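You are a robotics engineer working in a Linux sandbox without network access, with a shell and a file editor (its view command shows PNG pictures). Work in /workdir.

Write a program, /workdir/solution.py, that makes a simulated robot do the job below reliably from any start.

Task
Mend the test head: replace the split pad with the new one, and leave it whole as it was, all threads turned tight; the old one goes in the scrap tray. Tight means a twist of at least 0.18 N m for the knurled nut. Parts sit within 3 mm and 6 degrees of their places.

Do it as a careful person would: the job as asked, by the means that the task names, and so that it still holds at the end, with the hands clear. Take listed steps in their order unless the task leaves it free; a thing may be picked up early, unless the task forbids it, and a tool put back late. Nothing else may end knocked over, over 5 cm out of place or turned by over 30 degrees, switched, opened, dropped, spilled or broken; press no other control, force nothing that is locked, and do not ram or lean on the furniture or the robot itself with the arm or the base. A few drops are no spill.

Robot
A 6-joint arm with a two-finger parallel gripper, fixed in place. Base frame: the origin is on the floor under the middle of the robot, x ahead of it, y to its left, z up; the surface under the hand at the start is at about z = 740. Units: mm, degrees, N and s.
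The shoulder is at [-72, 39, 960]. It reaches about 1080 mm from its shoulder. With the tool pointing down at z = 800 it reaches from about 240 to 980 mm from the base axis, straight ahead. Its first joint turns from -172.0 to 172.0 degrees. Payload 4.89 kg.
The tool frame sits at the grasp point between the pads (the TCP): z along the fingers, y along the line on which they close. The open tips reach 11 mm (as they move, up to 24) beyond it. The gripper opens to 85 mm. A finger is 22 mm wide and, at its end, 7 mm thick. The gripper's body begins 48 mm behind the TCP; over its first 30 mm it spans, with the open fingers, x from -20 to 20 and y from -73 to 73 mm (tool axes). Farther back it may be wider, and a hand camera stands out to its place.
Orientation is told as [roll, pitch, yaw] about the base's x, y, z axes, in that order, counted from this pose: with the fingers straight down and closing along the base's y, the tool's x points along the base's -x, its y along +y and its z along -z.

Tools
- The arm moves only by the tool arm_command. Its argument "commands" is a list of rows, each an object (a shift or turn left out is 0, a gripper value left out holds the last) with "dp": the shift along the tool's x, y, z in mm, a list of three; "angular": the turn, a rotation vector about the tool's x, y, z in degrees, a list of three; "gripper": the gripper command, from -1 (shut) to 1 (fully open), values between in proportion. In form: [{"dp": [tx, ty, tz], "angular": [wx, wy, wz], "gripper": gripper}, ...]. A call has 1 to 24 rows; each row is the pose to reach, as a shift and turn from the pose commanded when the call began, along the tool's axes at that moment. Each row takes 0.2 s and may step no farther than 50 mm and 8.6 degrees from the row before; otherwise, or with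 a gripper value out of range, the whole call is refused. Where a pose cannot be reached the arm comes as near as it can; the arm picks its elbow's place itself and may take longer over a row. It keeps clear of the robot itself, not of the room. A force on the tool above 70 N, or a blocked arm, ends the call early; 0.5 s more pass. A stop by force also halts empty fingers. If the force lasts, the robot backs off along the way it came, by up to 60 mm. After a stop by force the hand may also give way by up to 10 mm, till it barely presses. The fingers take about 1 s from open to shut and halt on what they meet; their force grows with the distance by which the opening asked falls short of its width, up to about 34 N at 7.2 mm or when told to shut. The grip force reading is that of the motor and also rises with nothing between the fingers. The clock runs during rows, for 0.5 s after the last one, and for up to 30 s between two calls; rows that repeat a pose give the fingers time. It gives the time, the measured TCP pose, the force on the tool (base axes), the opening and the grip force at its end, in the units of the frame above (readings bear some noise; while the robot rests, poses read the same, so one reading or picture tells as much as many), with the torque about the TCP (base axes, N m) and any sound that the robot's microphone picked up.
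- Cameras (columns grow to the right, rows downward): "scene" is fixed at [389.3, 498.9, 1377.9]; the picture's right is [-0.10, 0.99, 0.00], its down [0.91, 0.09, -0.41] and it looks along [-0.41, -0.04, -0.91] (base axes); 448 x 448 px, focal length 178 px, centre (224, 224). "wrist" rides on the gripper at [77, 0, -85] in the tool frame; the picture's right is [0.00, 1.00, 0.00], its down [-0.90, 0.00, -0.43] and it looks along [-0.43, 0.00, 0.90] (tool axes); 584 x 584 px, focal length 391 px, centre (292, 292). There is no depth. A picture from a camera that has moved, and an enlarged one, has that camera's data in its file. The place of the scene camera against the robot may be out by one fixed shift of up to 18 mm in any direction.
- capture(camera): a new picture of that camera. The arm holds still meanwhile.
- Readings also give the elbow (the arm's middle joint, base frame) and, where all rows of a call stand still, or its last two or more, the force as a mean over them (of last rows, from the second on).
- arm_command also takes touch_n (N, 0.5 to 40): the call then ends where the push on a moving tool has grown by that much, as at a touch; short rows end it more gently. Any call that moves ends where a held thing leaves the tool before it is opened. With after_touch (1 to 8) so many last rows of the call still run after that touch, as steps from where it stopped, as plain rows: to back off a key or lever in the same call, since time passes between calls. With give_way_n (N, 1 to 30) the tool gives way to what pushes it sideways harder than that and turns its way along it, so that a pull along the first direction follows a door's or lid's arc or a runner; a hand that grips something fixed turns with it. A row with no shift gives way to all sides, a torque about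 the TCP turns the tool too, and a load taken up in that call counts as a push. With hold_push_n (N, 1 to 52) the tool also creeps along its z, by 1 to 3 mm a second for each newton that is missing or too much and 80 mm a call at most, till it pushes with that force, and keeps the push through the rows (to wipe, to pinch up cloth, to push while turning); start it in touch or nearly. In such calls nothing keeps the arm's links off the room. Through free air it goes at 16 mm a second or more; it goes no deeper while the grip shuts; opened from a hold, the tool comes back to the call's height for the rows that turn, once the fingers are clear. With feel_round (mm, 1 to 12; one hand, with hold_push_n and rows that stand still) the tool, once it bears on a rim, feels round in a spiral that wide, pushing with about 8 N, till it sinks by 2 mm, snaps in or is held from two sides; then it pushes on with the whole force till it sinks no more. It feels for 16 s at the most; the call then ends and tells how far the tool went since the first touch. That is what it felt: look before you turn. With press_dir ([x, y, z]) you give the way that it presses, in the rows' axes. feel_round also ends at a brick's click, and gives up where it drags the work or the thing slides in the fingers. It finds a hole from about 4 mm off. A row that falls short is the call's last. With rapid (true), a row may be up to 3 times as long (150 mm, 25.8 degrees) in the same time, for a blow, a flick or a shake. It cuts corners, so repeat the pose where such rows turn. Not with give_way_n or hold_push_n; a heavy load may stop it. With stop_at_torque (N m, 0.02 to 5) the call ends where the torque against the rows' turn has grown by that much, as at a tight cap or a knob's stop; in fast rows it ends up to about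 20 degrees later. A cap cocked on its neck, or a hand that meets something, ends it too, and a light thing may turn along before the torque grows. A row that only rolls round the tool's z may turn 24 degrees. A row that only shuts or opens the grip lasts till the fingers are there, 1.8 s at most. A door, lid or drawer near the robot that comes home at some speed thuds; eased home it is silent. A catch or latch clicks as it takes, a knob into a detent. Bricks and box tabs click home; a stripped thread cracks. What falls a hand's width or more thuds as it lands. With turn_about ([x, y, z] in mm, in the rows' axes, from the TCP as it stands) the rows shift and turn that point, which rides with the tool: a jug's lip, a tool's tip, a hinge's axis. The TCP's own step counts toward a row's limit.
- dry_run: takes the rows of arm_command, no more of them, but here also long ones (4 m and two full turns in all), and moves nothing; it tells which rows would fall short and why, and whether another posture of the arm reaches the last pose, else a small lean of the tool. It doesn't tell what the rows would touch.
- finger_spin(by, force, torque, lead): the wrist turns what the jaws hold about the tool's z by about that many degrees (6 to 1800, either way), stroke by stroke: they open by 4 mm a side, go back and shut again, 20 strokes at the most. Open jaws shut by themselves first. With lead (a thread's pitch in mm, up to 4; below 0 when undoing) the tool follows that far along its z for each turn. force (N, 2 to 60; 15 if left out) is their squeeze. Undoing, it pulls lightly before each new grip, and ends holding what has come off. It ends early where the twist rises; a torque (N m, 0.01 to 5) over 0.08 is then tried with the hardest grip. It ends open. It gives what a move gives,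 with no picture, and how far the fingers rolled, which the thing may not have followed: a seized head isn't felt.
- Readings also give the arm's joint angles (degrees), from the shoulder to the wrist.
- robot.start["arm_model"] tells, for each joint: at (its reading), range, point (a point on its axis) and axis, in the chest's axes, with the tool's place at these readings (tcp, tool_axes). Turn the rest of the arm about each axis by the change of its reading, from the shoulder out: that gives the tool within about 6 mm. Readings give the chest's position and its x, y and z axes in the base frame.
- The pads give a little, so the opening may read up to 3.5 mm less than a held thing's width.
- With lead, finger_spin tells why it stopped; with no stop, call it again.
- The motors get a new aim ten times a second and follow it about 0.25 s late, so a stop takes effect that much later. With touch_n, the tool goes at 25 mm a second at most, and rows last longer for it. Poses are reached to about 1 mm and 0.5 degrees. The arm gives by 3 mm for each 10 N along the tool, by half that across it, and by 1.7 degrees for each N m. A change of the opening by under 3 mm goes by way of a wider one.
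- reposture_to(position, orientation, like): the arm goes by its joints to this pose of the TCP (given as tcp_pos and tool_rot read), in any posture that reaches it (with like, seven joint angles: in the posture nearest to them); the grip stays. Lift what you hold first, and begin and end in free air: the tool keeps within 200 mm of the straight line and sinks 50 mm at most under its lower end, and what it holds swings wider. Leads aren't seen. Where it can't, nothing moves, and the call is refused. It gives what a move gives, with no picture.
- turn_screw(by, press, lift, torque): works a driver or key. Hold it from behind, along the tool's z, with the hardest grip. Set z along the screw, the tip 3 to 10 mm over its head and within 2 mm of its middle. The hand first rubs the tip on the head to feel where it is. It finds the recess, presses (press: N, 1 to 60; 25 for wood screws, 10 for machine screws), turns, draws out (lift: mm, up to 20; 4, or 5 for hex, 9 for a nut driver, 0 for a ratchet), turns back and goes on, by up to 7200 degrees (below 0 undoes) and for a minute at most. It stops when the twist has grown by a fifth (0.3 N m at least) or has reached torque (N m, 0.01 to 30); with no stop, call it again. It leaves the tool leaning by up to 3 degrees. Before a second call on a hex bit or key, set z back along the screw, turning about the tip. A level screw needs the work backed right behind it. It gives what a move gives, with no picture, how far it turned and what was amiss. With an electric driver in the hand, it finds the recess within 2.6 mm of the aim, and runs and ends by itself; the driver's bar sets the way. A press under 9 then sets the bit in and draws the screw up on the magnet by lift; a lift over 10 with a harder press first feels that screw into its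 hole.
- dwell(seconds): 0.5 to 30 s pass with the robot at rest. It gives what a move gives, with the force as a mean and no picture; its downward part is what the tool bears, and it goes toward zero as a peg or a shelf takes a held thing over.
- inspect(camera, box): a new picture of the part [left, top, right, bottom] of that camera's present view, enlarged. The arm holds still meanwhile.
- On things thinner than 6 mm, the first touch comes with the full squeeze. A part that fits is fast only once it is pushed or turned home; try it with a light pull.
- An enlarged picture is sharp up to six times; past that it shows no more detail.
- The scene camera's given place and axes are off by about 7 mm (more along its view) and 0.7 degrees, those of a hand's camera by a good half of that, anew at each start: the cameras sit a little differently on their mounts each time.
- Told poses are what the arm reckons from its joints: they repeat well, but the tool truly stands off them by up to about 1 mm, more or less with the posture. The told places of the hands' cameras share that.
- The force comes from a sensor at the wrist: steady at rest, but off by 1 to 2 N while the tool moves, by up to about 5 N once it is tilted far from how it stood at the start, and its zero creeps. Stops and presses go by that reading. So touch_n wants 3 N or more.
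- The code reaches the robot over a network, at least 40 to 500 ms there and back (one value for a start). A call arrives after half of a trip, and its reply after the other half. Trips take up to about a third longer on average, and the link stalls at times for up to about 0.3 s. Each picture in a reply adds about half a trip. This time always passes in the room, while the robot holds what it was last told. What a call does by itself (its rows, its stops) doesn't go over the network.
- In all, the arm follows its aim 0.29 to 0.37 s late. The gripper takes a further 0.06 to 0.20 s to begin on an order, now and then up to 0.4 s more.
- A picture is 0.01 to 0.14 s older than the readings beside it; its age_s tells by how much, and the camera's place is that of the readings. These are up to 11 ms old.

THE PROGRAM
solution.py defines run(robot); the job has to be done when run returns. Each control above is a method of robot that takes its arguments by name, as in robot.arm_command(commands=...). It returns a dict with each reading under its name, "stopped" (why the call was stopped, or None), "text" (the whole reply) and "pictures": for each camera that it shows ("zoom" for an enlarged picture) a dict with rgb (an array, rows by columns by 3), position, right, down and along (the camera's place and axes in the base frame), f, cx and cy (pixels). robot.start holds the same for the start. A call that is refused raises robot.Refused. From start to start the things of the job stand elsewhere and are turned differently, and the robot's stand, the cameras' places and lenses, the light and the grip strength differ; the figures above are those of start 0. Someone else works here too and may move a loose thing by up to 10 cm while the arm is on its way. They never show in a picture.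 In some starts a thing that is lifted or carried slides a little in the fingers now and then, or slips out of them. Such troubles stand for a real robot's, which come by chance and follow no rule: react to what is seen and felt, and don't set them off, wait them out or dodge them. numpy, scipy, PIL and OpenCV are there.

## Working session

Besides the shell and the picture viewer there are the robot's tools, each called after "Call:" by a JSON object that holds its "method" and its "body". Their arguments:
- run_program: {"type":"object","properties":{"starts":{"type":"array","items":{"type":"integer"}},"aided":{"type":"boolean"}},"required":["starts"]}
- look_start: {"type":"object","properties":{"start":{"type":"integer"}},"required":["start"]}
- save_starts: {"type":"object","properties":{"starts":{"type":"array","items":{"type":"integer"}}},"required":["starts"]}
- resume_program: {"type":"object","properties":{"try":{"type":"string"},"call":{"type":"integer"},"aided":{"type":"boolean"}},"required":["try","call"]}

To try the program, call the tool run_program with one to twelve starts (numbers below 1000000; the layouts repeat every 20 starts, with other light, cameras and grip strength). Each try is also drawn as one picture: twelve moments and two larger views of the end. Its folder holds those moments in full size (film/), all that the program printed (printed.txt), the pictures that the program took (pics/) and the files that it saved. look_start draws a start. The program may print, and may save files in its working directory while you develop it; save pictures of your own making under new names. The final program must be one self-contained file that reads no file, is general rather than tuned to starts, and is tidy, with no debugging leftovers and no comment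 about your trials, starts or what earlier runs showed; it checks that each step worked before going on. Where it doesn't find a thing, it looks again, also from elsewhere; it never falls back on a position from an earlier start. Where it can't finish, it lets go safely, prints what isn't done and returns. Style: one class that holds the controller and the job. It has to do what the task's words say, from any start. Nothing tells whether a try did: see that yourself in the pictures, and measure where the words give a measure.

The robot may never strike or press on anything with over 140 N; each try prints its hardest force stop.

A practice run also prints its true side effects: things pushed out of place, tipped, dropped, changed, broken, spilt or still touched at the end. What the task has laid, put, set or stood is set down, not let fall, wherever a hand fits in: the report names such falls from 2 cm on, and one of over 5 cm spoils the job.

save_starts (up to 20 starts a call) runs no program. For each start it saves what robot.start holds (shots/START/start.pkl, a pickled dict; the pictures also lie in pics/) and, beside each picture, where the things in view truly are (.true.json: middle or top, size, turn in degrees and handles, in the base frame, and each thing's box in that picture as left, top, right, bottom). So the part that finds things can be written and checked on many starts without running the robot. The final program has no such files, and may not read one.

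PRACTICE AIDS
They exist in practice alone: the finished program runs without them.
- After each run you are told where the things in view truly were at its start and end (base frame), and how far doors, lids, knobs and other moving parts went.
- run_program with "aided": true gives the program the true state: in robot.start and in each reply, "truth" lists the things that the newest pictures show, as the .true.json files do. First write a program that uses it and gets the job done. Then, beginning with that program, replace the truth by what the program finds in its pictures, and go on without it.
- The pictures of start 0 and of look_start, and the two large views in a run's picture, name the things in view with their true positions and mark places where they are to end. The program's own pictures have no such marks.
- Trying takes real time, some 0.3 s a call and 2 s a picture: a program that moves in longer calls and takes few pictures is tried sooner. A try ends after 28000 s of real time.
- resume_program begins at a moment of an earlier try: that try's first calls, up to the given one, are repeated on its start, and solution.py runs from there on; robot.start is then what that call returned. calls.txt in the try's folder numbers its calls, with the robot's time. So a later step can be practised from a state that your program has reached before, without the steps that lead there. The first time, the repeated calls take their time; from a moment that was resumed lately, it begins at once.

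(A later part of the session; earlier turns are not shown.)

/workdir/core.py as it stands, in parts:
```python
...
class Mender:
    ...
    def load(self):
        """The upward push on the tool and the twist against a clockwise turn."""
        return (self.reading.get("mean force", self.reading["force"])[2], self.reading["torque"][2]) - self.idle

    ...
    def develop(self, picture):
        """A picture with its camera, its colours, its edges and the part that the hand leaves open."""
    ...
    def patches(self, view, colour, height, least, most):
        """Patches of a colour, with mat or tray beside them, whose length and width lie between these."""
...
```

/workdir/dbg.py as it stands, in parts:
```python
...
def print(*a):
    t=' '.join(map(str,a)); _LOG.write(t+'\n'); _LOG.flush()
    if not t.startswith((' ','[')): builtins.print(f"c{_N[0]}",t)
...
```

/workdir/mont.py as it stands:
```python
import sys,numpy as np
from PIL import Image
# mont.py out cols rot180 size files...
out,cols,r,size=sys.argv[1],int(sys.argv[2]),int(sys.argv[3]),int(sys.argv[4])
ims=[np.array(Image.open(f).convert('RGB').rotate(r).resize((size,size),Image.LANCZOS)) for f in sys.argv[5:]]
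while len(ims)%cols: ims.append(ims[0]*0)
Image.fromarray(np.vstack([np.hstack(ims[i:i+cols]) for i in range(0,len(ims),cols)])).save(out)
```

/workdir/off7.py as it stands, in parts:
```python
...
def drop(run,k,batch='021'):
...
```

Call:
{"method": "run_program", "body": {"starts": [0,1,2,4,5,6,7,8,10,11,12,13], "aided": true}}

```text
start 0: the program ran to its end; ended at 698 s after 267 calls; force stops 0; side effects: th nut on the floor; picture: runs/022_start0/film.png
truly, at the start (base frame, mm): backing ring middle [228.0, 685.0, 816.0], turned 0.0 degrees; new pad middle [355.0, 533.0, 752.0], turned -57.0 degrees; pad holder middle [228.0, 685.0, 834.0], turned 0.0 degrees; centring nose middle [228.0, 685.0, 855.0], turned 0.0 degrees; knurled nut middle [175.0, 685.0, 848.0], turned 0.0 degrees; knurled nut middle [281.0, 685.0, 848.0], turned 0.0 degrees; split pad middle [228.0, 685.0, 832.0], turned 0.0 degrees; scrap top [461.0, 643.0, 744.0], turned -172.0 degrees
truly, at the end (base frame, mm): pad holder middle [228.0, 685.0, 834.0], turned 0.0 degrees; centring nose middle [228.0, 685.0, 854.0], turned 1.0 degrees; knurled nut middle [281.0, 685.0, 848.0], turned 0.0 degrees; scrap top [461.0, 643.0, 744.0], turned -172.0 degrees; leaflet middle [270.0, 890.0, 873.0], turned 13.0 degrees; scrap tray middle [461.0, 643.0, 753.0], turned -172.0 degrees
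c62 DROP 1 first nut d72 moving -> [([164.0, -2205.0, -731.0], 180)]
c267 LOST first nut the first nut was not found

start 1: the program ran to its end; ended at 500 s after 236 calls; force stops 0; side effects: none; picture: runs/022_start1/film.png
truly, at the start (base frame, mm): new pad middle [389.0, 584.0, 752.0], turned -18.0 degrees; pad holder middle [328.0, 685.0, 834.0], turned 0.0 degrees; centring nose middle [328.0, 685.0, 855.0], turned 0.0 degrees; knurled nut middle [275.0, 685.0, 848.0], turned 0.0 degrees; knurled nut middle [381.0, 685.0, 848.0], turned 0.0 degrees; scrap top [585.0, 657.0, 744.0], turned 103.0 degrees
truly, at the end (base frame, mm): backing ring middle [328.0, 685.0, 816.0], turned 0.0 degrees; new pad middle [389.0, 584.0, 752.0], turned -18.0 degrees; pad holder middle [172.0, 656.0, 754.0], turned 0.0 degrees; centring nose middle [172.0, 656.0, 774.0], turned 0.0 degrees; knurled nut middle [252.0, 555.0, 749.0], turned -81.0 degrees; split pad middle [172.0, 656.0, 752.0], turned 0.0 degrees; scrap top [585.0, 657.0, 744.0], turned 103.0 degrees; leaflet middle [245.0, 919.0, 873.0], turned 5.0 degrees; scrap tray middle [585.0, 657.0, 753.0], turned 103.0 degrees
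c60 DROP 1 first nut d77 still -> [([-112.0, -52.0, 9.0], 0)]
c106 DROP 2 second nut d82 still -> [([120.0, 33.0, 9.0], 180)]
c195 DROP 3 second nut d58 moving -> [([321.0, 220.0, 9.0], 180)]
c236 drill ends: the fingers missed the holder

start 2: the program ran to its end; ended at 508 s after 201 calls; force stops 0; side effects: none; picture: runs/022_start2/film.png
truly, at the start (base frame, mm): new pad middle [624.0, 470.0, 752.0], turned 176.0 degrees; pad holder middle [378.0, 635.0, 834.0], turned 0.0 degrees; centring nose middle [378.0, 635.0, 855.0], turned 0.0 degrees; knurled nut middle [325.0, 635.0, 848.0], turned 0.0 degrees; knurled nut middle [431.0, 635.0, 848.0], turned 0.0 degrees; split pad middle [378.0, 635.0, 832.0], turned 0.0 degrees; scrap top [547.0, 674.0, 744.0], turned -44.0 degrees
truly, at the end (base frame, mm): backing ring middle [378.0, 635.0, 816.0], turned 0.0 degrees; new pad middle [624.0, 470.0, 752.0], turned 176.0 degrees; pad holder middle [290.0, 510.0, 754.0], turned 0.0 degrees; centring nose middle [290.0, 510.0, 774.0], turned 0.0 degrees; knurled nut middle [376.0, 484.0, 749.0], turned 19.0 degrees; knurled nut middle [501.0, 622.0, 749.0], turned -115.0 degrees; split pad middle [290.0, 510.0, 752.0], turned 0.0 degrees; scrap top [547.0, 674.0, 744.0], turned -44.0 degrees; scrap tray middle [547.0, 674.0, 753.0], turned -44.0 degrees; leaflet middle [294.0, 930.0, 873.0], turned 8.0 degrees
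c60 DROP 1 first nut d67 moving -> [([-262.0, -157.0, 14.0], 90)]
c130 DROP 2 second nut d24 still -> [([30.0, 10.0, 108.0], 0)]
c166 DROP 3 second nut d67 still -> [([123.0, -13.0, 8.0], 180)]
c201 drill ends: the fingers missed the holder

start 4: the program crashed; ended at 591 s after 293 calls; force stops 0; side effects: th scrap was pushed out of place; th holder is still touched; picture: runs/022_start4/film.png
truly, at the start (base frame, mm): new pad middle [302.0, 495.0, 752.0], turned 90.0 degrees; pad holder middle [328.0, 635.0, 834.0], turned 0.0 degrees; centring nose middle [328.0, 635.0, 855.0], turned 0.0 degrees; knurled nut middle [275.0, 635.0, 848.0], turned 0.0 degrees; knurled nut middle [381.0, 635.0, 848.0], turned 0.0 degrees; split pad middle [328.0, 635.0, 832.0], turned 0.0 degrees; scrap top [522.0, 570.0, 744.0], turned 71.0 degrees
truly, at the end (base frame, mm): new pad middle [298.0, 493.0, 752.0], turned 83.0 degrees; pad holder middle [384.0, 503.0, 770.0], turned 10.0 degrees; centring nose middle [328.0, 635.0, 855.0], turned 0.0 degrees; knurled nut middle [211.0, 521.0, 749.0], turned -107.0 degrees; knurled nut middle [171.0, 601.0, 749.0], turned -164.0 degrees; split pad middle [328.0, 635.0, 832.0], turned 0.0 degrees; scrap top [572.0, 555.0, 744.0], turned 98.0 degrees; scrap tray middle [572.0, 555.0, 753.0], turned 98.0 degrees; leaflet middle [440.0, 882.0, 873.0], turned -16.0 degrees
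c64 DROP 1 first nut d17 still -> [([-281.0, 3.0, 8.0], 180)]
c154 DROP 2 second nut d55 still -> [([57.0, -90.0, 8.0], 0)]
c174 DROP 3 second nut d60 moving -> [([23.0, -247.0, 8.0], 180)]
c273 DROP 4 holder d55 still -> [([57.0, -132.0, 4.0], 180)]
Traceback (most recent call last):
  File "solution.py", line 1469, in run
    yaw=m.holder_yaw()+180*(m.held.R[1,1]<0) if name=='holder' else m.easy_yaw(home.p)
        ^^^^^^^^^^^^
AttributeError: 'Mender' object has no attribute 'holder_yaw'

start 5: the program ran to its end; ended at 646 s after 318 calls; force stops 0; side effects: th scrap is still touched; picture: runs/022_start5/film.png
truly, at the start (base frame, mm): backing ring middle [328.0, 635.0, 816.0], turned 0.0 degrees; new pad middle [470.0, 524.0, 752.0], turned -93.0 degrees; pad holder middle [328.0, 635.0, 834.0], turned 0.0 degrees; centring nose middle [328.0, 635.0, 855.0], turned 0.0 degrees; knurled nut middle [275.0, 635.0, 848.0], turned 0.0 degrees; knurled nut middle [381.0, 635.0, 848.0], turned 0.0 degrees; split pad middle [328.0, 635.0, 832.0], turned 0.0 degrees; scrap top [479.0, 669.0, 744.0], turned 82.0 degrees; scrap tray middle [479.0, 669.0, 753.0], turned 82.0 degrees
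truly, at the end (base frame, mm): new pad middle [470.0, 524.0, 752.0], turned -93.0 degrees; pad holder middle [328.0, 635.0, 834.0], turned 0.0 degrees; knurled nut middle [447.0, 669.0, 756.0], turned 65.0 degrees; scrap top [478.0, 672.0, 744.0], turned 82.0 degrees; scrap tray middle [478.0, 672.0, 753.0], turned 82.0 degrees; leaflet middle [460.0, 1000.0, 873.0], turned 2.0 degrees
c58 DROP 1 first nut d38 moving -> [([-137.0, 132.0, 9.0], 180)]
c147 DROP 2 second nut d48 moving -> [([70.0, -177.0, 9.0], 180)]
c214 DROP 3 second nut d25 still -> [([120.0, 31.0, 16.0], 43)]
c318 GAVE UP second nut

start 6: the program ran to its end; ended at 310 s after 156 calls; force stops 0; side effects: none; picture: runs/022_start6/film.png
truly, at the start (base frame, mm): backing ring middle [278.0, 735.0, 816.0], turned 0.0 degrees; new pad middle [461.0, 695.0, 752.0], turned 50.0 degrees; pad holder middle [278.0, 735.0, 834.0], turned 0.0 degrees; scrap top [498.0, 795.0, 744.0], turned 0.0 degrees
truly, at the end (base frame, mm): pad holder middle [278.0, 735.0, 834.0], turned 0.0 degrees; knurled nut middle [176.0, 738.0, 754.0], turned 138.0 degrees; scrap top [498.0, 795.0, 744.0], turned 0.0 degrees; leaflet middle [169.0, 931.0, 873.0], turned 17.0 degrees; scrap tray middle [498.0, 795.0, 753.0], turned 0.0 degrees
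c60 DROP 1 first nut d14 still -> [([-102.0, 3.0, 13.0], 90)]
c156 GAVE UP first nut

start 7: the program ran to its end; ended at 964 s after 382 calls; force stops 0; side effects: none; picture: runs/022_start7/film.png
truly, at the start (base frame, mm): backing ring middle [328.0, 735.0, 816.0], turned 0.0 degrees; new pad middle [362.0, 539.0, 752.0], turned -152.0 degrees; pad holder middle [328.0, 735.0, 834.0], turned 0.0 degrees; centring nose middle [328.0, 735.0, 855.0], turned 0.0 degrees; knurled nut middle [275.0, 735.0, 848.0], turned 0.0 degrees; knurled nut middle [381.0, 735.0, 848.0], turned 0.0 degrees; split pad middle [328.0, 735.0, 832.0], turned 0.0 degrees; scrap top [548.0, 795.0, 744.0], turned 0.0 degrees
truly, at the end (base frame, mm): new pad middle [362.0, 539.0, 752.0], turned -152.0 degrees; pad holder middle [328.0, 735.0, 834.0], turned 0.0 degrees; centring nose middle [328.0, 735.0, 855.0], turned 0.0 degrees; knurled nut middle [419.0, 616.0, 749.0], turned 87.0 degrees; knurled nut middle [447.0, 827.0, 756.0], turned -179.0 degrees; split pad middle [328.0, 735.0, 832.0], turned 0.0 degrees; scrap top [548.0, 795.0, 744.0], turned 0.0 degrees; leaflet middle [251.0, 947.0, 873.0], turned -4.0 degrees; scrap tray middle [548.0, 795.0, 753.0], turned 0.0 degrees
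c60 DROP 1 first nut d55 still -> [([41.0, -155.0, 8.0], 180)]
c179 DROP 2 second nut d49 still -> [([238.0, -29.0, 13.0], 90)]
c220 DROP 3 second nut d60 still -> [([118.0, 92.0, 15.0], 134)]
c382 GAVE UP second nut

start 8: the program ran to its end; ended at 350 s after 149 calls; force stops 0; side effects: none; picture: runs/022_start8/film.png
truly, at the start (base frame, mm): backing ring middle [378.0, 685.0, 816.0], turned 0.0 degrees; new pad middle [253.0, 791.0, 752.0], turned -2.0 degrees; pad holder middle [378.0, 685.0, 834.0], turned 0.0 degrees; centring nose middle [378.0, 685.0, 855.0], turned 0.0 degrees; knurled nut middle [325.0, 685.0, 848.0], turned 0.0 degrees; split pad middle [378.0, 685.0, 832.0], turned 0.0 degrees
truly, at the end (base frame, mm): pad holder middle [378.0, 685.0, 834.0], turned 0.0 degrees; scrap top [598.0, 745.0, 744.0], turned 0.0 degrees; scrap tray middle [598.0, 745.0, 753.0], turned 0.0 degrees
c58 DROP 1 first nut d39 still -> []
c149 LOST first nut the first nut was not found

start 10: the program ran to its end; ended at 734 s after 269 calls; force stops 0; side effects: none; picture: runs/022_start10/film.png
truly, at the start (base frame, mm): backing ring middle [178.0, 685.0, 816.0], turned 0.0 degrees; new pad middle [179.0, 771.0, 752.0], turned 24.0 degrees; pad holder middle [178.0, 685.0, 834.0], turned 0.0 degrees; centring nose middle [178.0, 685.0, 855.0], turned 0.0 degrees; knurled nut middle [125.0, 685.0, 848.0], turned 0.0 degrees; knurled nut middle [231.0, 685.0, 848.0], turned 0.0 degrees; split pad middle [178.0, 685.0, 832.0], turned 0.0 degrees; scrap top [410.0, 643.0, 744.0], turned -130.0 degrees; scrap tray middle [410.0, 643.0, 753.0], turned -130.0 degrees
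truly, at the end (base frame, mm): new pad middle [179.0, 771.0, 752.0], turned 24.0 degrees; pad holder middle [178.0, 685.0, 834.0], turned -1.0 degrees; centring nose middle [178.0, 685.0, 854.0], turned 0.0 degrees; knurled nut middle [231.0, 685.0, 848.0], turned 0.0 degrees; split pad middle [178.0, 685.0, 833.0], turned -2.0 degrees; scrap top [410.0, 643.0, 744.0], turned -130.0 degrees; leaflet middle [143.0, 935.0, 873.0], turned -5.0 degrees; scrap tray middle [410.0, 643.0, 753.0], turned -130.0 degrees
c66 DROP 1 first nut d44 moving -> [([-45.0, -7.0, 21.0], 0)]
c269 GAVE UP first nut

start 11: the program crashed; ended at 487 s after 220 calls; force stops 0; side effects: th holder is still touched; picture: runs/022_start11/film.png
truly, at the start (base frame, mm): new pad middle [363.0, 869.0, 752.0], turned 79.0 degrees; pad holder middle [278.0, 685.0, 834.0], turned 0.0 degrees; centring nose middle [278.0, 685.0, 855.0], turned 0.0 degrees; knurled nut middle [225.0, 685.0, 848.0], turned 0.0 degrees; knurled nut middle [331.0, 685.0, 848.0], turned 0.0 degrees; scrap top [455.0, 628.0, 744.0], turned 97.0 degrees
truly, at the end (base frame, mm): new pad middle [363.0, 869.0, 752.0], turned 79.0 degrees; pad holder middle [177.0, 565.0, 770.0], turned -8.0 degrees; centring nose middle [278.0, 685.0, 855.0], turned 0.0 degrees; knurled nut middle [233.0, 497.0, 754.0], turned -159.0 degrees; knurled nut middle [116.0, 656.0, 749.0], turned 147.0 degrees; split pad middle [278.0, 685.0, 832.0], turned 0.0 degrees; scrap top [456.0, 628.0, 744.0], turned 97.0 degrees; scrap tray middle [456.0, 628.0, 753.0], turned 97.0 degrees
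c58 DROP 1 first nut d68 still -> [([-103.0, 38.0, 9.0], 0)]
c111 DROP 2 second nut d13 still -> [([-81.0, 227.0, 14.0], 90)]
c156 DROP 3 second nut d62 moving -> [([15.0, -79.0, 12.0], 43)]
c206 DROP 4 holder d62 still -> [([-100.0, -120.0, 5.0], 180)]
Traceback (most recent call last):
  File "solution.py", line 1469, in run
    yaw=m.holder_yaw()+180*(m.held.R[1,1]<0) if name=='holder' else m.easy_yaw(home.p)
        ^^^^^^^^^^^^
AttributeError: 'Mender' object has no attribute 'holder_yaw'

start 12: the program ran to its end; ended at 717 s after 243 calls; force stops 0; side effects: th holder is still touched; picture: runs/022_start12/film.png
truly, at the start (base frame, mm): new pad middle [267.0, 797.0, 752.0], turned 172.0 degrees; pad holder middle [228.0, 685.0, 834.0], turned 0.0 degrees; centring nose middle [228.0, 685.0, 855.0], turned 0.0 degrees; knurled nut middle [175.0, 685.0, 848.0], turned 0.0 degrees; knurled nut middle [281.0, 685.0, 848.0], turned 0.0 degrees; split pad middle [228.0, 685.0, 832.0], turned 0.0 degrees; scrap top [391.0, 724.0, 744.0], turned -8.0 degrees
truly, at the end (base frame, mm): new pad middle [267.0, 797.0, 752.0], turned 172.0 degrees; pad holder middle [228.0, 685.0, 834.0], turned 0.0 degrees; centring nose middle [228.0, 685.0, 854.0], turned 0.0 degrees; knurled nut middle [281.0, 685.0, 848.0], turned 0.0 degrees; split pad middle [228.0, 685.0, 833.0], turned -1.0 degrees; scrap tray middle [391.0, 724.0, 753.0], turned -8.0 degrees; leaflet middle [289.0, 1033.0, 873.0], turned -1.0 degrees
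c58 DROP 1 first nut d34 moving -> [([-20.0, -597.0, -685.0], 180)]
c243 GAVE UP first nut

start 13: the program ran to its end; ended at 627 s after 242 calls; force stops 0; side effects: none; picture: runs/022_start13/film.png
truly, at the start (base frame, mm): new pad middle [456.0, 621.0, 752.0], turned 61.0 degrees; pad holder middle [278.0, 685.0, 834.0], turned 0.0 degrees; centring nose middle [278.0, 685.0, 855.0], turned 0.0 degrees; knurled nut middle [225.0, 685.0, 848.0], turned 0.0 degrees; knurled nut middle [331.0, 685.0, 848.0], turned 0.0 degrees; split pad middle [278.0, 685.0, 832.0], turned 0.0 degrees; scrap top [498.0, 745.0, 744.0], turned 0.0 degrees
truly, at the end (base frame, mm): new pad middle [456.0, 621.0, 752.0], turned 61.0 degrees; pad holder middle [278.0, 685.0, 834.0], turned 0.0 degrees; centring nose middle [278.0, 685.0, 855.0], turned 0.0 degrees; knurled nut middle [255.0, 691.0, 853.0], turned 9.0 degrees; knurled nut middle [331.0, 685.0, 848.0], turned 0.0 degrees; split pad middle [278.0, 685.0, 833.0], turned 0.0 degrees; scrap top [498.0, 745.0, 744.0], turned 0.0 degrees; leaflet middle [352.0, 970.0, 873.0], turned -1.0 degrees; scrap tray middle [498.0, 745.0, 753.0], turned 0.0 degrees
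c60 DROP 1 first nut d21 moving -> [([-23.0, 6.0, 113.0], 90)]
c242 GAVE UP first nut
```

```bash
cd /workdir && sed -i 's/m.holder_yaw()/m.across(m.head)/' drill.py; tail -22 runs/022_start2/log.txt | cut -c1-250; tail -12 runs/022_start2/calls.txt | cut -c1-200; echo; tail -12 runs/022_start1/log.txt | cut -c1-250; ls runs/022_start2/film
```

```text
      c112 {'stop_at_torque': 1.5} [431.3, 634.9, 869.9] [-0.2, -0.1, -178.8] F[0.3, 0.1, -7.3] Tz0.01 op27.9 
      c114 {'stop_at_torque': 1.5} [431.3, 635.0, 870.7] [-0.1, 0.1, -178.7] F[0.1, -0.1, -7.7] Tz0.02 op27.9 
      c116 {'stop_at_torque': 1.5} [431.3, 635.1, 871.9] [-0.1, 0.0, -178.5] F[0.5, 0.5, -7.0] Tz0.0 op27.9 
      c118 {'stop_at_torque': 1.5} [431.3, 635.0, 871.9] [0.1, 0.1, -178.4] F[0.7, 0.2, -9.6] Tz0.02 op27.9 
      c120 {'stop_at_torque': 1.5} [431.1, 635.0, 876.4] [0.0, -0.1, -178.6] F[0.3, -0.2, 0.6] Tz0.0 op27.9 
DROP 2 second nut d24 still -> [([30.0, 10.0, 108.0], 0)]
  [328 c132] see_on_head second nut -> None 
  [330 c135] see_lying second nut <[517.53 631.98 740.5 ] yaw-223.0 tilt0.0 s-1.00/-1.00> -> <[503.94 630.44 768.97] yaw-220.1 tilt64.4 s0.00/0.00> False 
  [387 c151] confirm second nut <[408.05 644.6  839.4 ] yaw-0.1 tilt0.4 s0.58/0.41> -> <[407.9  645.38 839.23] yaw-0.3 tilt2.2 s0.63/0.48> 
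  [399 c156] pick_up second nut -> None 
  [399 c157] see_held -> None [ 0.33  0.05 25.88] lean 0.1 s0.91
      c161 {} [429.9, 567.1, 889.6] [0.0, 0.3, -175.8] F[0.8, 0.0, 1.7] Tz0.01 op33.2  heard: thud
DROP 3 second nut d67 still -> [([123.0, -13.0, 8.0], 180)]
  [416 c168] see_on_head second nut -> None 
  [474 c186] confirm second nut <[378.74 634.23 830.58] yaw0.1 tilt9.2 s0.41/0.22> -> <[380.01 637.13 828.6 ] yaw1.9 tilt15.4 s0.42/0.30> 
      c189 {'touch_n': 6} [379.1, 636.1, 860.8] [0.0, 0.0, 46.3] F[1.0, 0.2, 2.4] Tz0.0 op45.1 in row 8: the force on the tool changed by
      c191 {'touch_n': 12} [379.0, 636.5, 885.7] [0.0, 0.0, 46.4] F[0.5, -0.1, 0.0] Tz-0.02 op25.6  heard: pop
  [487 c191] pick_up second nut -> None 
  [487 c192] see_held -> None [-1.62 -0.2  38.5 ] lean -3.8 s0.43
      c195 {'touch_n': 4.0} [288.8, 509.5, 784.3] [-0.1, -3.9, 46.3] F[0.3, 0.0, 1.9] Tz0.01 op25.6 in row 4: the force on the tool changed by
  [498 c197] set_down [292.  512.  740.5] -> True 
drill ends: the fingers missed the holder
190 484.6 s arm_command
191 487.2 s arm_command
192 487.5 s inspect
193 491.4 s arm_command
194 493.5 s arm_command
195 495.1 s arm_command
196 496.4 s arm_command
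197 497.9 s arm_command
198 500.8 s arm_command
199 503.6 s arm_command
200 505.7 s arm_command
201 507.6 s arm_command

  [389 c186] see_held -> None [ 0.65  0.16 26.29] lean -0.1 s0.93
DROP 3 second nut d58 moving -> [([321.0, 220.0, 9.0], 180)]
  [406 c197] see_on_head second nut -> None 
  [413 c204] see_lying second nut <[647.86 901.88 740.4 ] yaw2.9 tilt0.0 s-1.00/-1.00> -> <[651.37 903.41 757.15] yaw-2.9 tilt179.9 s0.50/0.35> False 
  [422 c210] confirm second nut <[651.37 903.41 757.15] yaw-2.9 tilt179.9 s0.50/0.35> -> None 
  [471 c222] confirm second nut <[329.39 687.1  830.52] yaw-4.4 tilt13.3 s0.43/0.30> -> <[324.22 685.04 829.34] yaw-7.3 tilt18.7 s0.47/0.31> 
      c227 {'touch_n': 12} [328.5, 685.1, 884.5] [0.1, 0.0, -2.4] F[-0.2, -0.3, -1.3] Tz-0.01 op26.5  heard: pop
  [483 c227] pick_up second nut -> None 
  [483 c228] see_held -> None [-0.37  0.23 34.46] lean -3.1 s0.50
      c230 {'touch_n': 5} [170.3, 656.0, 784.0] [-0.2, -3.0, -2.4] F[0.0, -0.5, 0.1] Tz0.01 op26.5 in row 5: the force on the tool changed by
  [492 c232] set_down [172.  656.  740.4] -> True 
drill ends: the fingers missed the holder
00_0s.png
01_22s.png
02_41s.png
03_64s.png
04_101s.png
05_129s.png
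06_164s.png
07_200s.png
08_255s.png
09_324s.png
10_402s.png
11_508s.png
```

View /workdir/runs/022_start2/film.png

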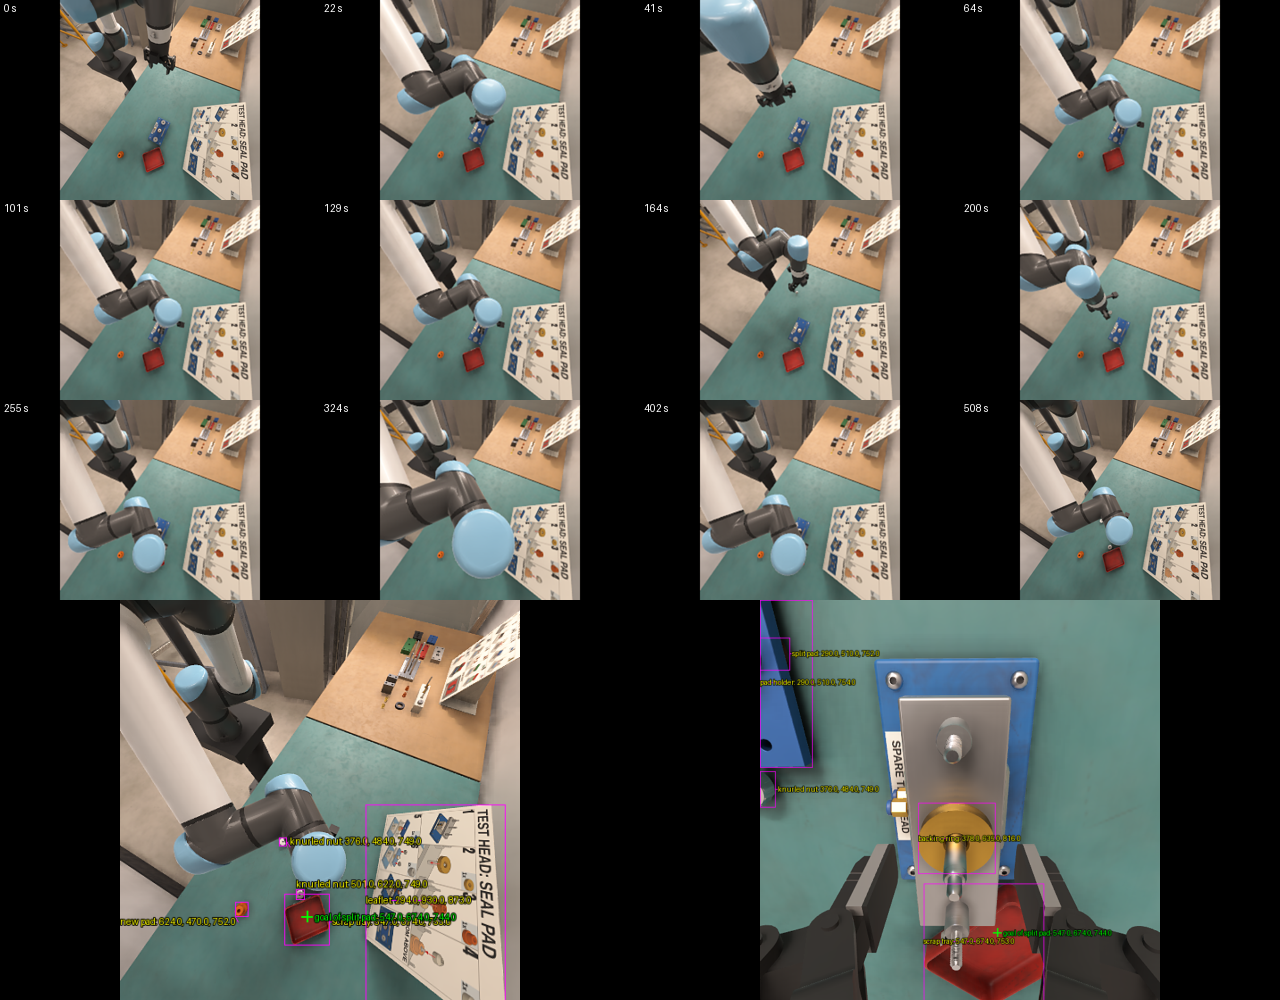

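```bash
cd /workdir && cat > lg.sh <<'EOF'
#!/bin/bash
# lg.sh run from-pattern nlines
sed -n "/$2/,\$p" runs/$1/log.txt | grep -v "TRUTH\|stop_at_torque\|== recover" | sed -E 's/ s-1.00\/-1.00//g; s/\[[0-9]+ c/[c/; s/ +/ /g; s/ yaw-?[0-9.]+//g; s/in row [0-9]+: the force on the tool changed by//; s/([0-9])\.[0-9]+( |\])/\1\2/g' | head -$3 | cut -c1-170
EOF
chmod +x lg.sh; echo == 4; ./lg.sh 022_start4 "DROP 1" 200 | grep -E "DROP|set_down|touch_n|retry" ; echo == 5; ./lg.sh 022_start5 "DROP 3" 14; echo == 6; ./lg.sh 022_start6 "DROP 1" 12; echo == 7; ./lg.sh 022_start7 "DROP 3" 14; echo == 8; ./lg.sh 022_start8 "DROP 1" 14; echo == 10; ./lg.sh 022_start10 "DROP 1" 10; echo == 13; ./lg.sh 022_start13 "DROP 1" 10
```

```text
== 4
DROP 1 first nut d17 still -> [([-281.0, 3.0, 8], 180)]
 c86 {'touch_n': 4.0} [204.2, 519.5, 766] [-0.1, 62.0, 179] F[-0.3, 0.7, 0] Tz-0 op27 
 [c88] set_down [212. 520. 740] -> True 
 retry straighter grip
 c107 {'touch_n': 4.0} [155.0, 604.3, 763] [-0.3, 62.0, 178] F[0.1, 0.4, 1] Tz-0 op27 
 [c109] set_down [172. 604. 740] -> True 
 retry straighter grip
 c122 {'touch_n': 4.0} [211.5, 520.7, 767] [0.2, -0.2, 141] F[0.2, -0.1, 0] Tz0 op27 
 [c124] set_down [212. 520. 740] -> True 
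DROP 2 second nut d55 still -> [([57.0, -90.0, 8], 0)]
DROP 3 second nut d60 moving -> [([23.0, -247.0, 8], 180)]
 c198 {'touch_n': 4.0} [163.0, 604.8, 765] [0.4, 62.1, -179] F[0.6, 0.6, 1] Tz-0 op27 
 [c200] set_down [172. 604. 740] -> True 
 retry straighter grip
 c220 {'touch_n': 4.0} [389.5, 484.3, 771] [-0.3, -35.8, 0] F[0.5, 1.0, 0] Tz-0 op27 
 [c222] set_down [392. 484. 740] -> True 
 retry straighter grip
 c244 {'touch_n': 4.0} [159.4, 684.1, 766] [0.1, 42.7, -178] F[-0.1, 0.8, 0] Tz-0 op26 
 [c246] set_down [172. 684. 740] -> True 
 retry straighter grip
 c259 {'touch_n': 4.0} [171.2, 600.0, 767] [-0.2, 0.3, -155] F[0.4, 1.1, -0] Tz0 op27 
 [c261] set_down [172. 600. 740] -> True 
DROP 4 holder d55 still -> [([57.0, -132.0, 4], 180)]
== 5
DROP 3 second nut d25 still -> [([120.0, 31.0, 16], 43)]
 [c216] see_on_head second nut -> None 
 [c223] see_lying second nut <[449 671 740. ] tilt0.0> -> <[450 661 749] tilt42 s0.74/0.43> False 
 [c224] see_lying second nut <[550 265 740. ] tilt0.0> -> <[549 265 747] tilt44 s0.64/0.18> False 
 [c230] confirm second nut <[450 661 749] tilt42 s0.74/0.43> -> <[451. 661 748] tilt42 s0.66/0.48> 
 c234 {'touch_n': 6} [451.2, 661.8, 786] [-0.2, 14.9, -46] F[1.1, -0.8, 2] Tz0 op46 
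 retry the fingers met something on their way round the second nut
 [c238] see_lying second nut <[449 663 740. ] tilt0.0> -> <[451. 661 749] tilt42 s0.75/0.59> False 
 [c244] confirm second nut <[451. 661 749] tilt42 s0.75/0.59> -> <[451 661 749] tilt42 s0.70/0.51> 
 c248 {'touch_n': 6} [450.8, 662.2, 786] [-0.2, 14.9, -45] F[0.5, -0.4, 2] Tz0 op46 
 retry the fingers met something on their way round the second nut
 [c252] see_lying second nut <[449 665 740. ] tilt0.0> -> <[450 661 749] tilt42 s0.74/0.58> False 
 [c258] confirm second nut <[450 661 749] tilt42 s0.74/0.58> -> <[450 661 748] tilt42 s0.66/0.50> 
 c262 {'touch_n': 6} [451.1, 662.5, 786] [-0.3, 14.9, -46] F[1.1, 0.5, 1] Tz0 op46 
== 6
DROP 1 first nut d14 still -> [([-102.0, 3.0, 13], 90)]
 [c62] see_on_head first nut -> None 
 [c65] see_lying first nut <[175 739 741 ] tilt0.0> -> <[174 740 759] tilt90 s0.62/0.11> False 
 [c68] see_lying first nut <[174 739 741 ] tilt0.0> -> <[170 730 755 ] tilt88 s0.74/0.48> False 
 [c74] confirm first nut <[170 730 755 ] tilt88 s0.74/0.48> -> <[170 731 754] tilt89 s0.61/0.32> 
 c77 {'touch_n': 6} [166.7, 727.9, 771] [0.1, 45.1, -131] F[-0.6, -1.8, 1] Tz0 op34 
 retry the fingers met something on their way round the first nut
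 [c81] see_lying first nut <[174 737 741 ] tilt0.0> -> <[169 731 755] tilt90 s0.81/0.32> False 
 [c87] confirm first nut <[169 731 755] tilt90 s0.81/0.32> -> <[170 731 754] tilt89 s0.59/0.32> 
 c90 {'touch_n': 6} [166.6, 727.9, 771] [-0.1, 44.9, -131] F[0.0, -1.7, 2] Tz0 op34 
 retry the fingers met something on their way round the first nut
 [c94] see_lying first nut <[174 737 741 ] tilt0.0> -> <[169 731 755 ] tilt90 s0.81/0.42> False 
== 7
DROP 3 second nut d60 still -> [([118.0, 92.0, 15], 134)]
 [c222] see_on_head second nut -> None 
 [c229] see_lying second nut <[600 363 741. ] tilt0.0> -> <[589 362 746 ] tilt46 s0.57/0.15> False 
 [c241] confirm second nut <[329 737 831] tilt11 s0.40/0.23> -> <[328 734 829] tilt2 s0.44/0.34> 
 retry the fingers missed the second nut
 [c249] see_on_head second nut -> None 
 [c267] confirm second nut <[330 737 830] tilt15 s0.43/0.32> -> <[328 735 829] tilt1 s0.44/0.34> 
 retry the fingers missed the second nut
 [c275] see_on_head second nut -> None 
 [c293] confirm second nut <[328 733 830] tilt10 s0.44/0.26> -> <[327 735 829] tilt3 s0.45/0.32> 
 retry the fingers missed the second nut
 [c301] see_on_head second nut -> None 
 [c319] confirm second nut <[325 739 833] tilt9 s0.38/0.20> -> <[330 738 830] tilt19 s0.43/0.32> 
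 retry the hand has no room round the second nut
== 8
DROP 1 first nut d39 still -> []
 [c60] see_on_head first nut -> None 
 [c65] see_lying first nut <[ -44 1094 740. ] tilt0.0> -> <[ -41 1094 750] tilt86 s0.52/0.20> False 
 [c79] confirm first nut <[378 681 830] tilt15 s0.47/0.30> -> <[379 681 828] tilt18 s0.47/0.32> 
 c84 {'touch_n': 12} [377.5, 685.9, 863] [-0.4, 0.2, -66] F[-0.9, 0.3, -2] Tz-0 op26  heard: pop
 retry the first nut does not come free
 [c88] see_on_head first nut -> None 
 [c95] see_lying first nut <[937 315 740. ] tilt0.0> -> <[936 313 745] tilt43 s0.66/0.19> False 
 [c112] see_lying first nut <[475 892 740. ] tilt0.0> -> <[482 879 756] tilt39 s0.82/0.57> False 
 [c118] confirm first nut <[482 879 756] tilt39 s0.82/0.57> -> None 
 [c125] see_lying first nut <[ -42 1093 740. ] tilt0.0> -> <[ -35 1089 754] tilt90 s0.75/0.44> False 
 [c131] confirm first nut <[ -35 1089 754] tilt90 s0.75/0.44> -> None 
 [c134] see_lying first nut <[ -44 1090 740. ] tilt0.0> -> <[ -36 1088 754 ] tilt90 s0.77/0.38> False 
 [c140] confirm first nut <[ -36 1088 754 ] tilt90 s0.77/0.38> -> None 
== 10
DROP 1 first nut d44 moving -> [([-45.0, -7.0, 21], 0)]
 [c68] see_on_head first nut -> None 
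 [c86] confirm first nut <[179 682 831] tilt15 s0.47/0.31> -> <[173 684 829] tilt19 s0.46/0.31> 
 c91 {'touch_n': 12} [177.9, 684.8, 863] [0.2, 0.0, 7] F[0.1, -0.7, -3] Tz0 op26 
 retry the first nut does not come free
 [c95] see_on_head first nut -> None 
 [c113] confirm first nut <[178 684 829] tilt2 s0.40/0.25> -> <[178 684 828 ] tilt2 s0.46/0.35> 
 c116 {'touch_n': 6} [176.5, 685.5, 860] [0.0, -0.1, 173] F[0.8, -1.6, 1] Tz0 op45 
 retry the fingers met something on their way round the first nut
 [c119] see_on_head first nut -> None 
== 13
DROP 1 first nut d21 moving -> [([-23.0, 6.0, 113], 90)]
 [c62] see_on_head first nut -> None 
 [c80] confirm first nut <[256 681 853] tilt89 s0.58/0.26> -> <[256 681 854] tilt90 s0.63/0.29> 
 retry the hand has no room round the first nut
 [c83] see_on_head first nut -> None 
 [c86] see_lying first nut <[-35 668 740 ] tilt0.0> -> <[-44 676 762] tilt141 s0.00/0.00> False 
 [c87] see_lying first nut <[-35 574 740 ] tilt0.0> -> <[-22 568 741] tilt5 s0.00/0.00> False 
 [c88] see_lying first nut <[-76 673 740 ] tilt0.0> -> <[-76 666 745] tilt48 s0.05/0.01> False 
 [c89] see_lying first nut <[-59 557 740 ] tilt0.0> -> <[-43 553 759] tilt110 s0.03/0.01> False 
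 [c90] see_lying first nut <[-135 641 740 ] tilt0.0> -> <[-136 645 760] tilt112 s0.05/0.01> False 
```

```bash
cd /workdir && ls runs/022_start2/pics/*wrist.png | tail -5 | tr '\n' ' '; ls runs/022_start1/pics/*.png | tail -18 | tr '\n' ' '; python3 mont.py /tmp/m.png 4 0 460 $(ls runs/022_start2/pics/*wrist.png | tail -3) runs/022_start1/fit_204.jpg $(ls runs/022_start1/pics/*zoom.png | tail -11 | head -3) runs/022_start1/fit_210.jpg
```

```text
runs/022_start2/pics/200_wrist.png runs/022_start2/pics/202_wrist.png runs/022_start2/pics/206_wrist.png runs/022_start2/pics/208_wrist.png runs/022_start2/pics/211_wrist.png runs/022_start1/pics/230_zoom.png runs/022_start1/pics/231_wrist.png runs/022_start1/pics/233_zoom.png runs/022_start1/pics/236_wrist.png runs/022_start1/pics/238_wrist.png runs/022_start1/pics/240_wrist.png runs/022_start1/pics/241_zoom.png runs/022_start1/pics/243_zoom.png runs/022_start1/pics/245_zoom.png runs/022_start1/pics/247_zoom.png runs/022_start1/pics/249_zoom.png runs/022_start1/pics/252_zoom.png runs/022_start1/pics/254_zoom.png runs/022_start1/pics/257_zoom.png runs/022_start1/pics/259_zoom.png runs/022_start1/pics/261_zoom.png runs/022_start1/pics/263_zoom.png runs/022_start1/pics/267_zoom.png 
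```

View /tmp/m.png

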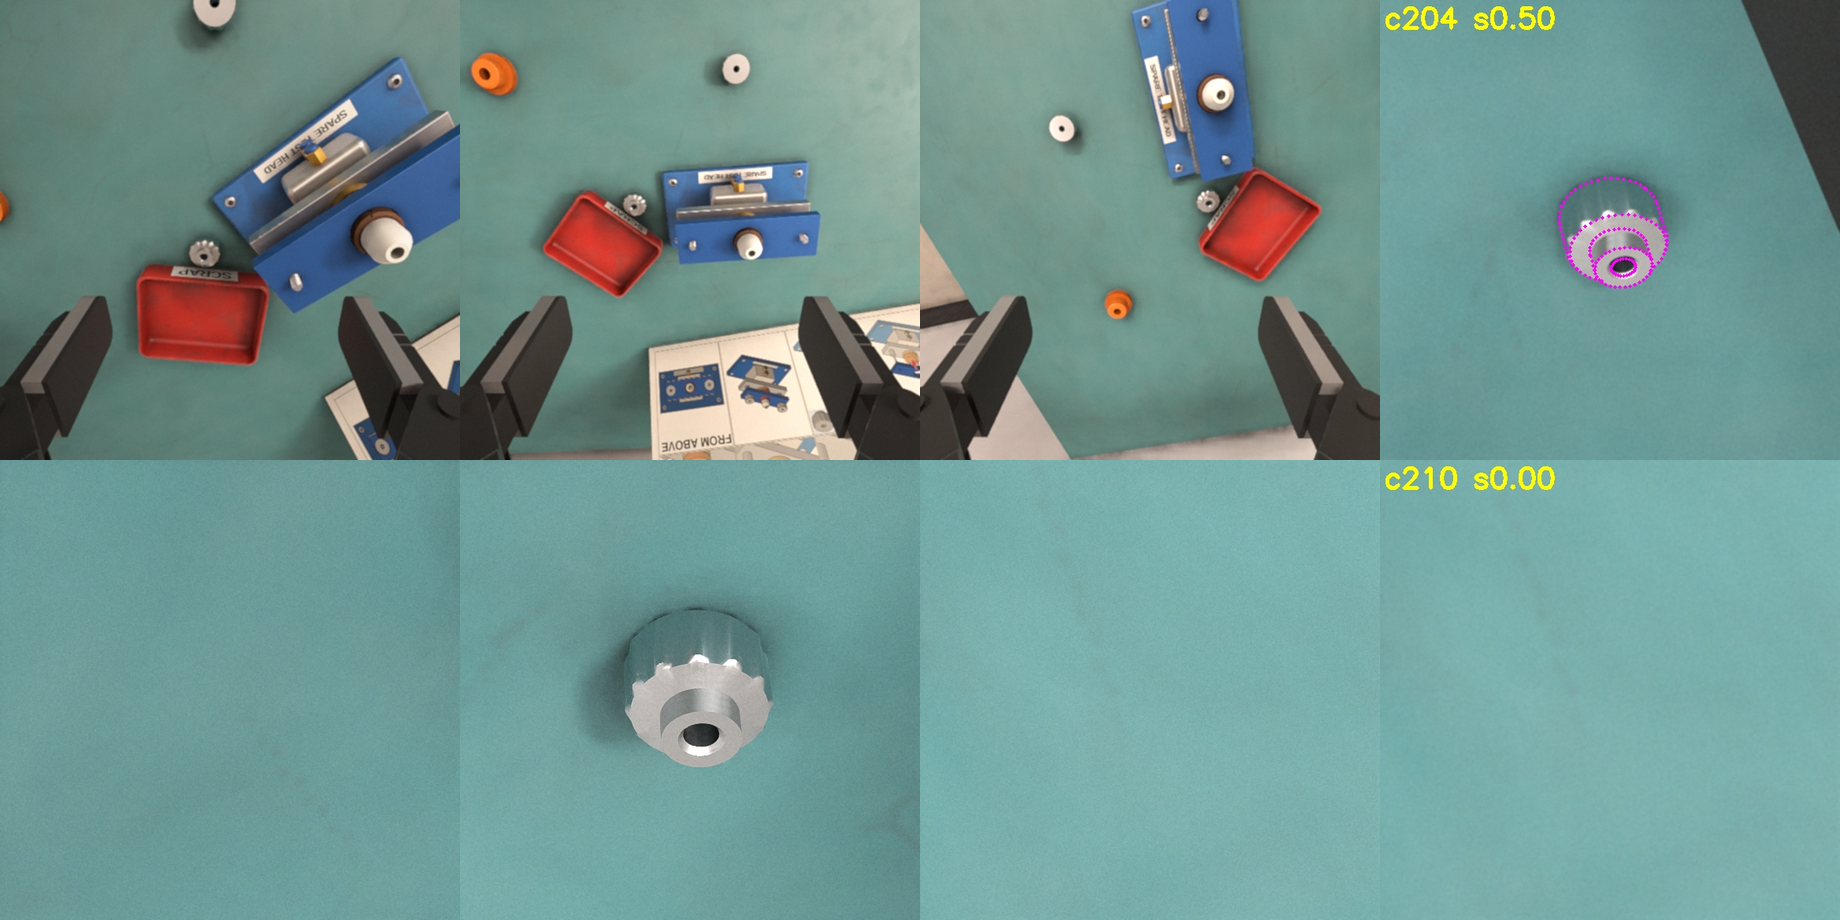

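```bash
cd /workdir && cat > /tmp/t.py <<'EOF'
import sys; sys.path.insert(0,'/workdir')
from off7 import *
import json
from PIL import Image
m,name,tr,view=drop(4,3,'022')
print(np.array(m.arm['point']),np.array(m.arm['axis']),m.arm['tcp'],m.arm['at'],m.arm['range'])
for f in sorted(glob.glob('runs/022_start4/pics/*_wrist.png')):
    j=json.load(open(f[:-4]+'.json')); j['rgb']=np.array(Image.open(f).convert('RGB'))
    m.reading['opening']=85
    v=m.develop(j); t=m.patches(v,'red',24,(108,88),(138,120))
    if t: print(f[-13:-10],t[0].p[:2].round(),end='; ')
EOF
python3 /tmp/t.py; echo; ./lg.sh 022_start4 "DROP 2" 40; ls runs/022_start4/pics/*.png | sed 's/.*\///' | tr '\n' ' ' | cut -c600-
```

```text
[[ 60.    0.    0. ]
 [ 41.7 136.8   0. ]
 [ 41.7 136.8   0. ]
 [-31.   -5.1 415.2]
 [347.5  45.5 326.6]
 [330.7 171.3 326.6]
 [429.8 184.4 226.6]] [[ 0.    0.    1.  ]
 [-0.13  0.99  0.  ]
 [ 0.    0.    0.  ]
 [-0.13  0.99  0.  ]
 [ 0.13 -0.99  0.  ]
 [-0.99 -0.13  0.  ]
 [ 0.   -0.   -1.  ]] [429.8, 184.2, 84.5] [7.61, -12.34, 0.0, 115.4, 103.05, 90.09, 7.56] [[-170.0, 170.0], [-95.0, 112.0], [0.0, 0.0], [2.0, 164.0], [-66.0, 273.0], [-170.0, 170.0], [-175.0, 175.0]]
002 [521. 571.]; 006 [516. 572.]; 033 [517. 571.]; 082 [520. 571.]; 084 [519. 571.]; 187 [519. 572.]; 189 [519. 571.]; 193 [517. 567.]; 208 [519. 571.]; 210 [519. 571.]; 215 [518. 569.]; 217 [520. 569.]; 219 [518. 571.]; 265 [519. 569.]; 314 [565. 567.]; 316 [565. 566.]; 320 [566. 564.]; 323 [570. 554.]; 
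DROP 2 second nut d55 still -> [([57.0, -90.0, 8], 0)]
 [c156] see_on_head second nut -> None 
 [c159] see_lying second nut <[387 544 740 ] tilt0.0> -> <[386 545 740 ] tilt0 s0.71/0.53> True 
 [c164] pick_up second nut -> None 
 [c165] see_held -> None [ 0 -0 26] lean 0 s0.91
DROP 3 second nut d60 moving -> [([23.0, -247.0, 8], 180)]
 [c176] see_on_head second nut -> None 
 [c183] see_lying second nut <[351 388 740 ] tilt0.0> -> <[351 387 757] tilt178 s0.57/0.36> False 
 [c189] confirm second nut <[351 387 757] tilt178 s0.57/0.36> -> <[350 387 757] tilt179 s0.58/0.41> 
 [c194] pick_up second nut -> None 
 [c195] see_held -> None [-7 0 14] lean 149 s0.65
 c198 {'touch_n': 4.0} [163.0, 604.8, 765] [0.4, 62.1, -179] F[0.6, 0.6, 1] Tz-0 op27 
 [c200] set_down [172. 604. 740] -> True 
 retry straighter grip
 [c204] see_lying second nut <[176 603 740 ] tilt0.0> -> <[170 602 755 ] tilt90 s0.79/0.48> False 
 [c210] confirm second nut <[170 602 755 ] tilt90 s0.79/0.48> -> <[169 602 754] tilt89 s0.61/0.29> 
 [c216] pick_up second nut -> None 
 [c217] see_held -> None [12 -0 22] lean -74 s0.66
 c220 {'touch_n': 4.0} [389.5, 484.3, 771] [-0.3, -35.8, 0] F[0.5, 1.0, 0] Tz-0 op27 
 [c222] set_down [392. 484. 740] -> True 
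 retry straighter grip
 [c226] see_lying second nut <[399 484 740 ] tilt0.0> -> <[392 484 746] tilt43 s0.78/0.54> False 
 [c227] see_lying second nut <[535 259 740 ] tilt0.0> -> <[529 252 763] tilt130 s0.71/0.14> False 
 [c228] see_lying second nut <[791 545 740 ] tilt0.0> -> <[801 554 753] tilt66 s0.00/0.00> False 
 [c229] see_lying second nut <[809 706 740 ] tilt0.0> -> <[822 723 746] tilt45 s0.35/0.01> False 
 [c235] confirm second nut <[392 484 746] tilt43 s0.78/0.54> -> <[393 484 745] tilt43 s0.77/0.60> 
 [c240] pick_up second nut -> None 
 [c241] see_held -> None [-8 0 27] lean 42 s0.76
 c244 {'touch_n': 4.0} [159.4, 684.1, 766] [0.1, 42.7, -178] F[-0.1, 0.8, 0] Tz-0 op26 
 [c246] set_down [172. 684. 740] -> True 
 retry straighter grip
 [c250] see_lying second nut <[171 684 740 ] tilt0.0> -> <[172 684 740 ] tilt0 s0.68/0.50> True 
 [c255] pick_up second nut -> None 
 [c256] see_held -> None [ 0 0 26] lean 0 s0.92
 c259 {'touch_n': 4.0} [171.2, 600.0, 767] [-0.2, 0.3, -155] F[0.4, 1.1, -0] Tz0 op27 
 [c261] set_down [172. 600. 740] -> True 
DROP 4 holder d55 still -> [([57.0, -132.0, 4], 180)]
 [c275] see_on_head holder -> None 
 [c278] see_lying holder <[401 505 740 ] tilt0.0> -> <[392 503 739] tilt2 s0.47/0.11> False 
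 [c281] see_lying holder <[384 501 740 ] tilt0.0> -> <[384 503 740] tilt3 s0.61/0.53> False 
193_wrist.png 194_zoom.png 196_zoom.png 201_zoom.png 208_wrist.png 209_zoom.png 210_wrist.png 213_zoom.png 215_wrist.png 217_wrist.png 219_wrist.png 220_zoom.png 222_zoom.png 224_zoom.png 226_zoom.png 229_zoom.png 233_zoom.png 242_wrist.png 243_zoom.png 245_zoom.png 247_zoom.png 249_zoom.png 252_zoom.png 257_zoom.png 265_wrist.png 266_zoom.png 267_zoom.png 268_zoom.png 269_zoom.png 271_zoom.png 274_zoom.png 276_zoom.png 278_zoom.png 282_zoom.png 291_wrist.png 292_zoom.png 294_zoom.png 298_zoom.png 314_wrist.png 315_zoom.png 316_wrist.png 318_zoom.png 320_wrist.png 321_zoom.png 323_wrist.png 324_zoom.png 327_zoom.png 329_zoom.png 331_zoom.png 333_zoom.png 337_zoom.png 
```

```bash
cd /workdir && cat > /tmp/t.py <<'EOF'
import sys; sys.path.insert(0,'/workdir')
from off7 import *
m,name,tr,view=drop(4,4,'022'); v=view(0,0); cv2.imwrite('/tmp/a.png',v.rgb[...,::-1])
EOF
python3 /tmp/t.py; ls runs/022_start4/film; grep -E "^(226|240|246|261|268|273) " runs/022_start4/calls.txt; python3 mont.py /tmp/m.png 3 0 520 runs/022_start4/pics/{265,291}_wrist.png /tmp/a.png
```

```text
00_0s.png
01_25s.png
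02_50s.png
03_78s.png
04_114s.png
05_148s.png
06_195s.png
07_246s.png
08_309s.png
09_384s.png
10_482s.png
11_591s.png
226 473.7 s inspect
240 495.6 s arm_command
246 507.0 s arm_command
261 532.1 s arm_command
268 548.8 s arm_command
273 555.1 s capture[ WARN:0@0.307] global loadsave.cpp:1063 imwrite_ Unsupported depth image for selected encoder is fallbacked to CV_8U.
```

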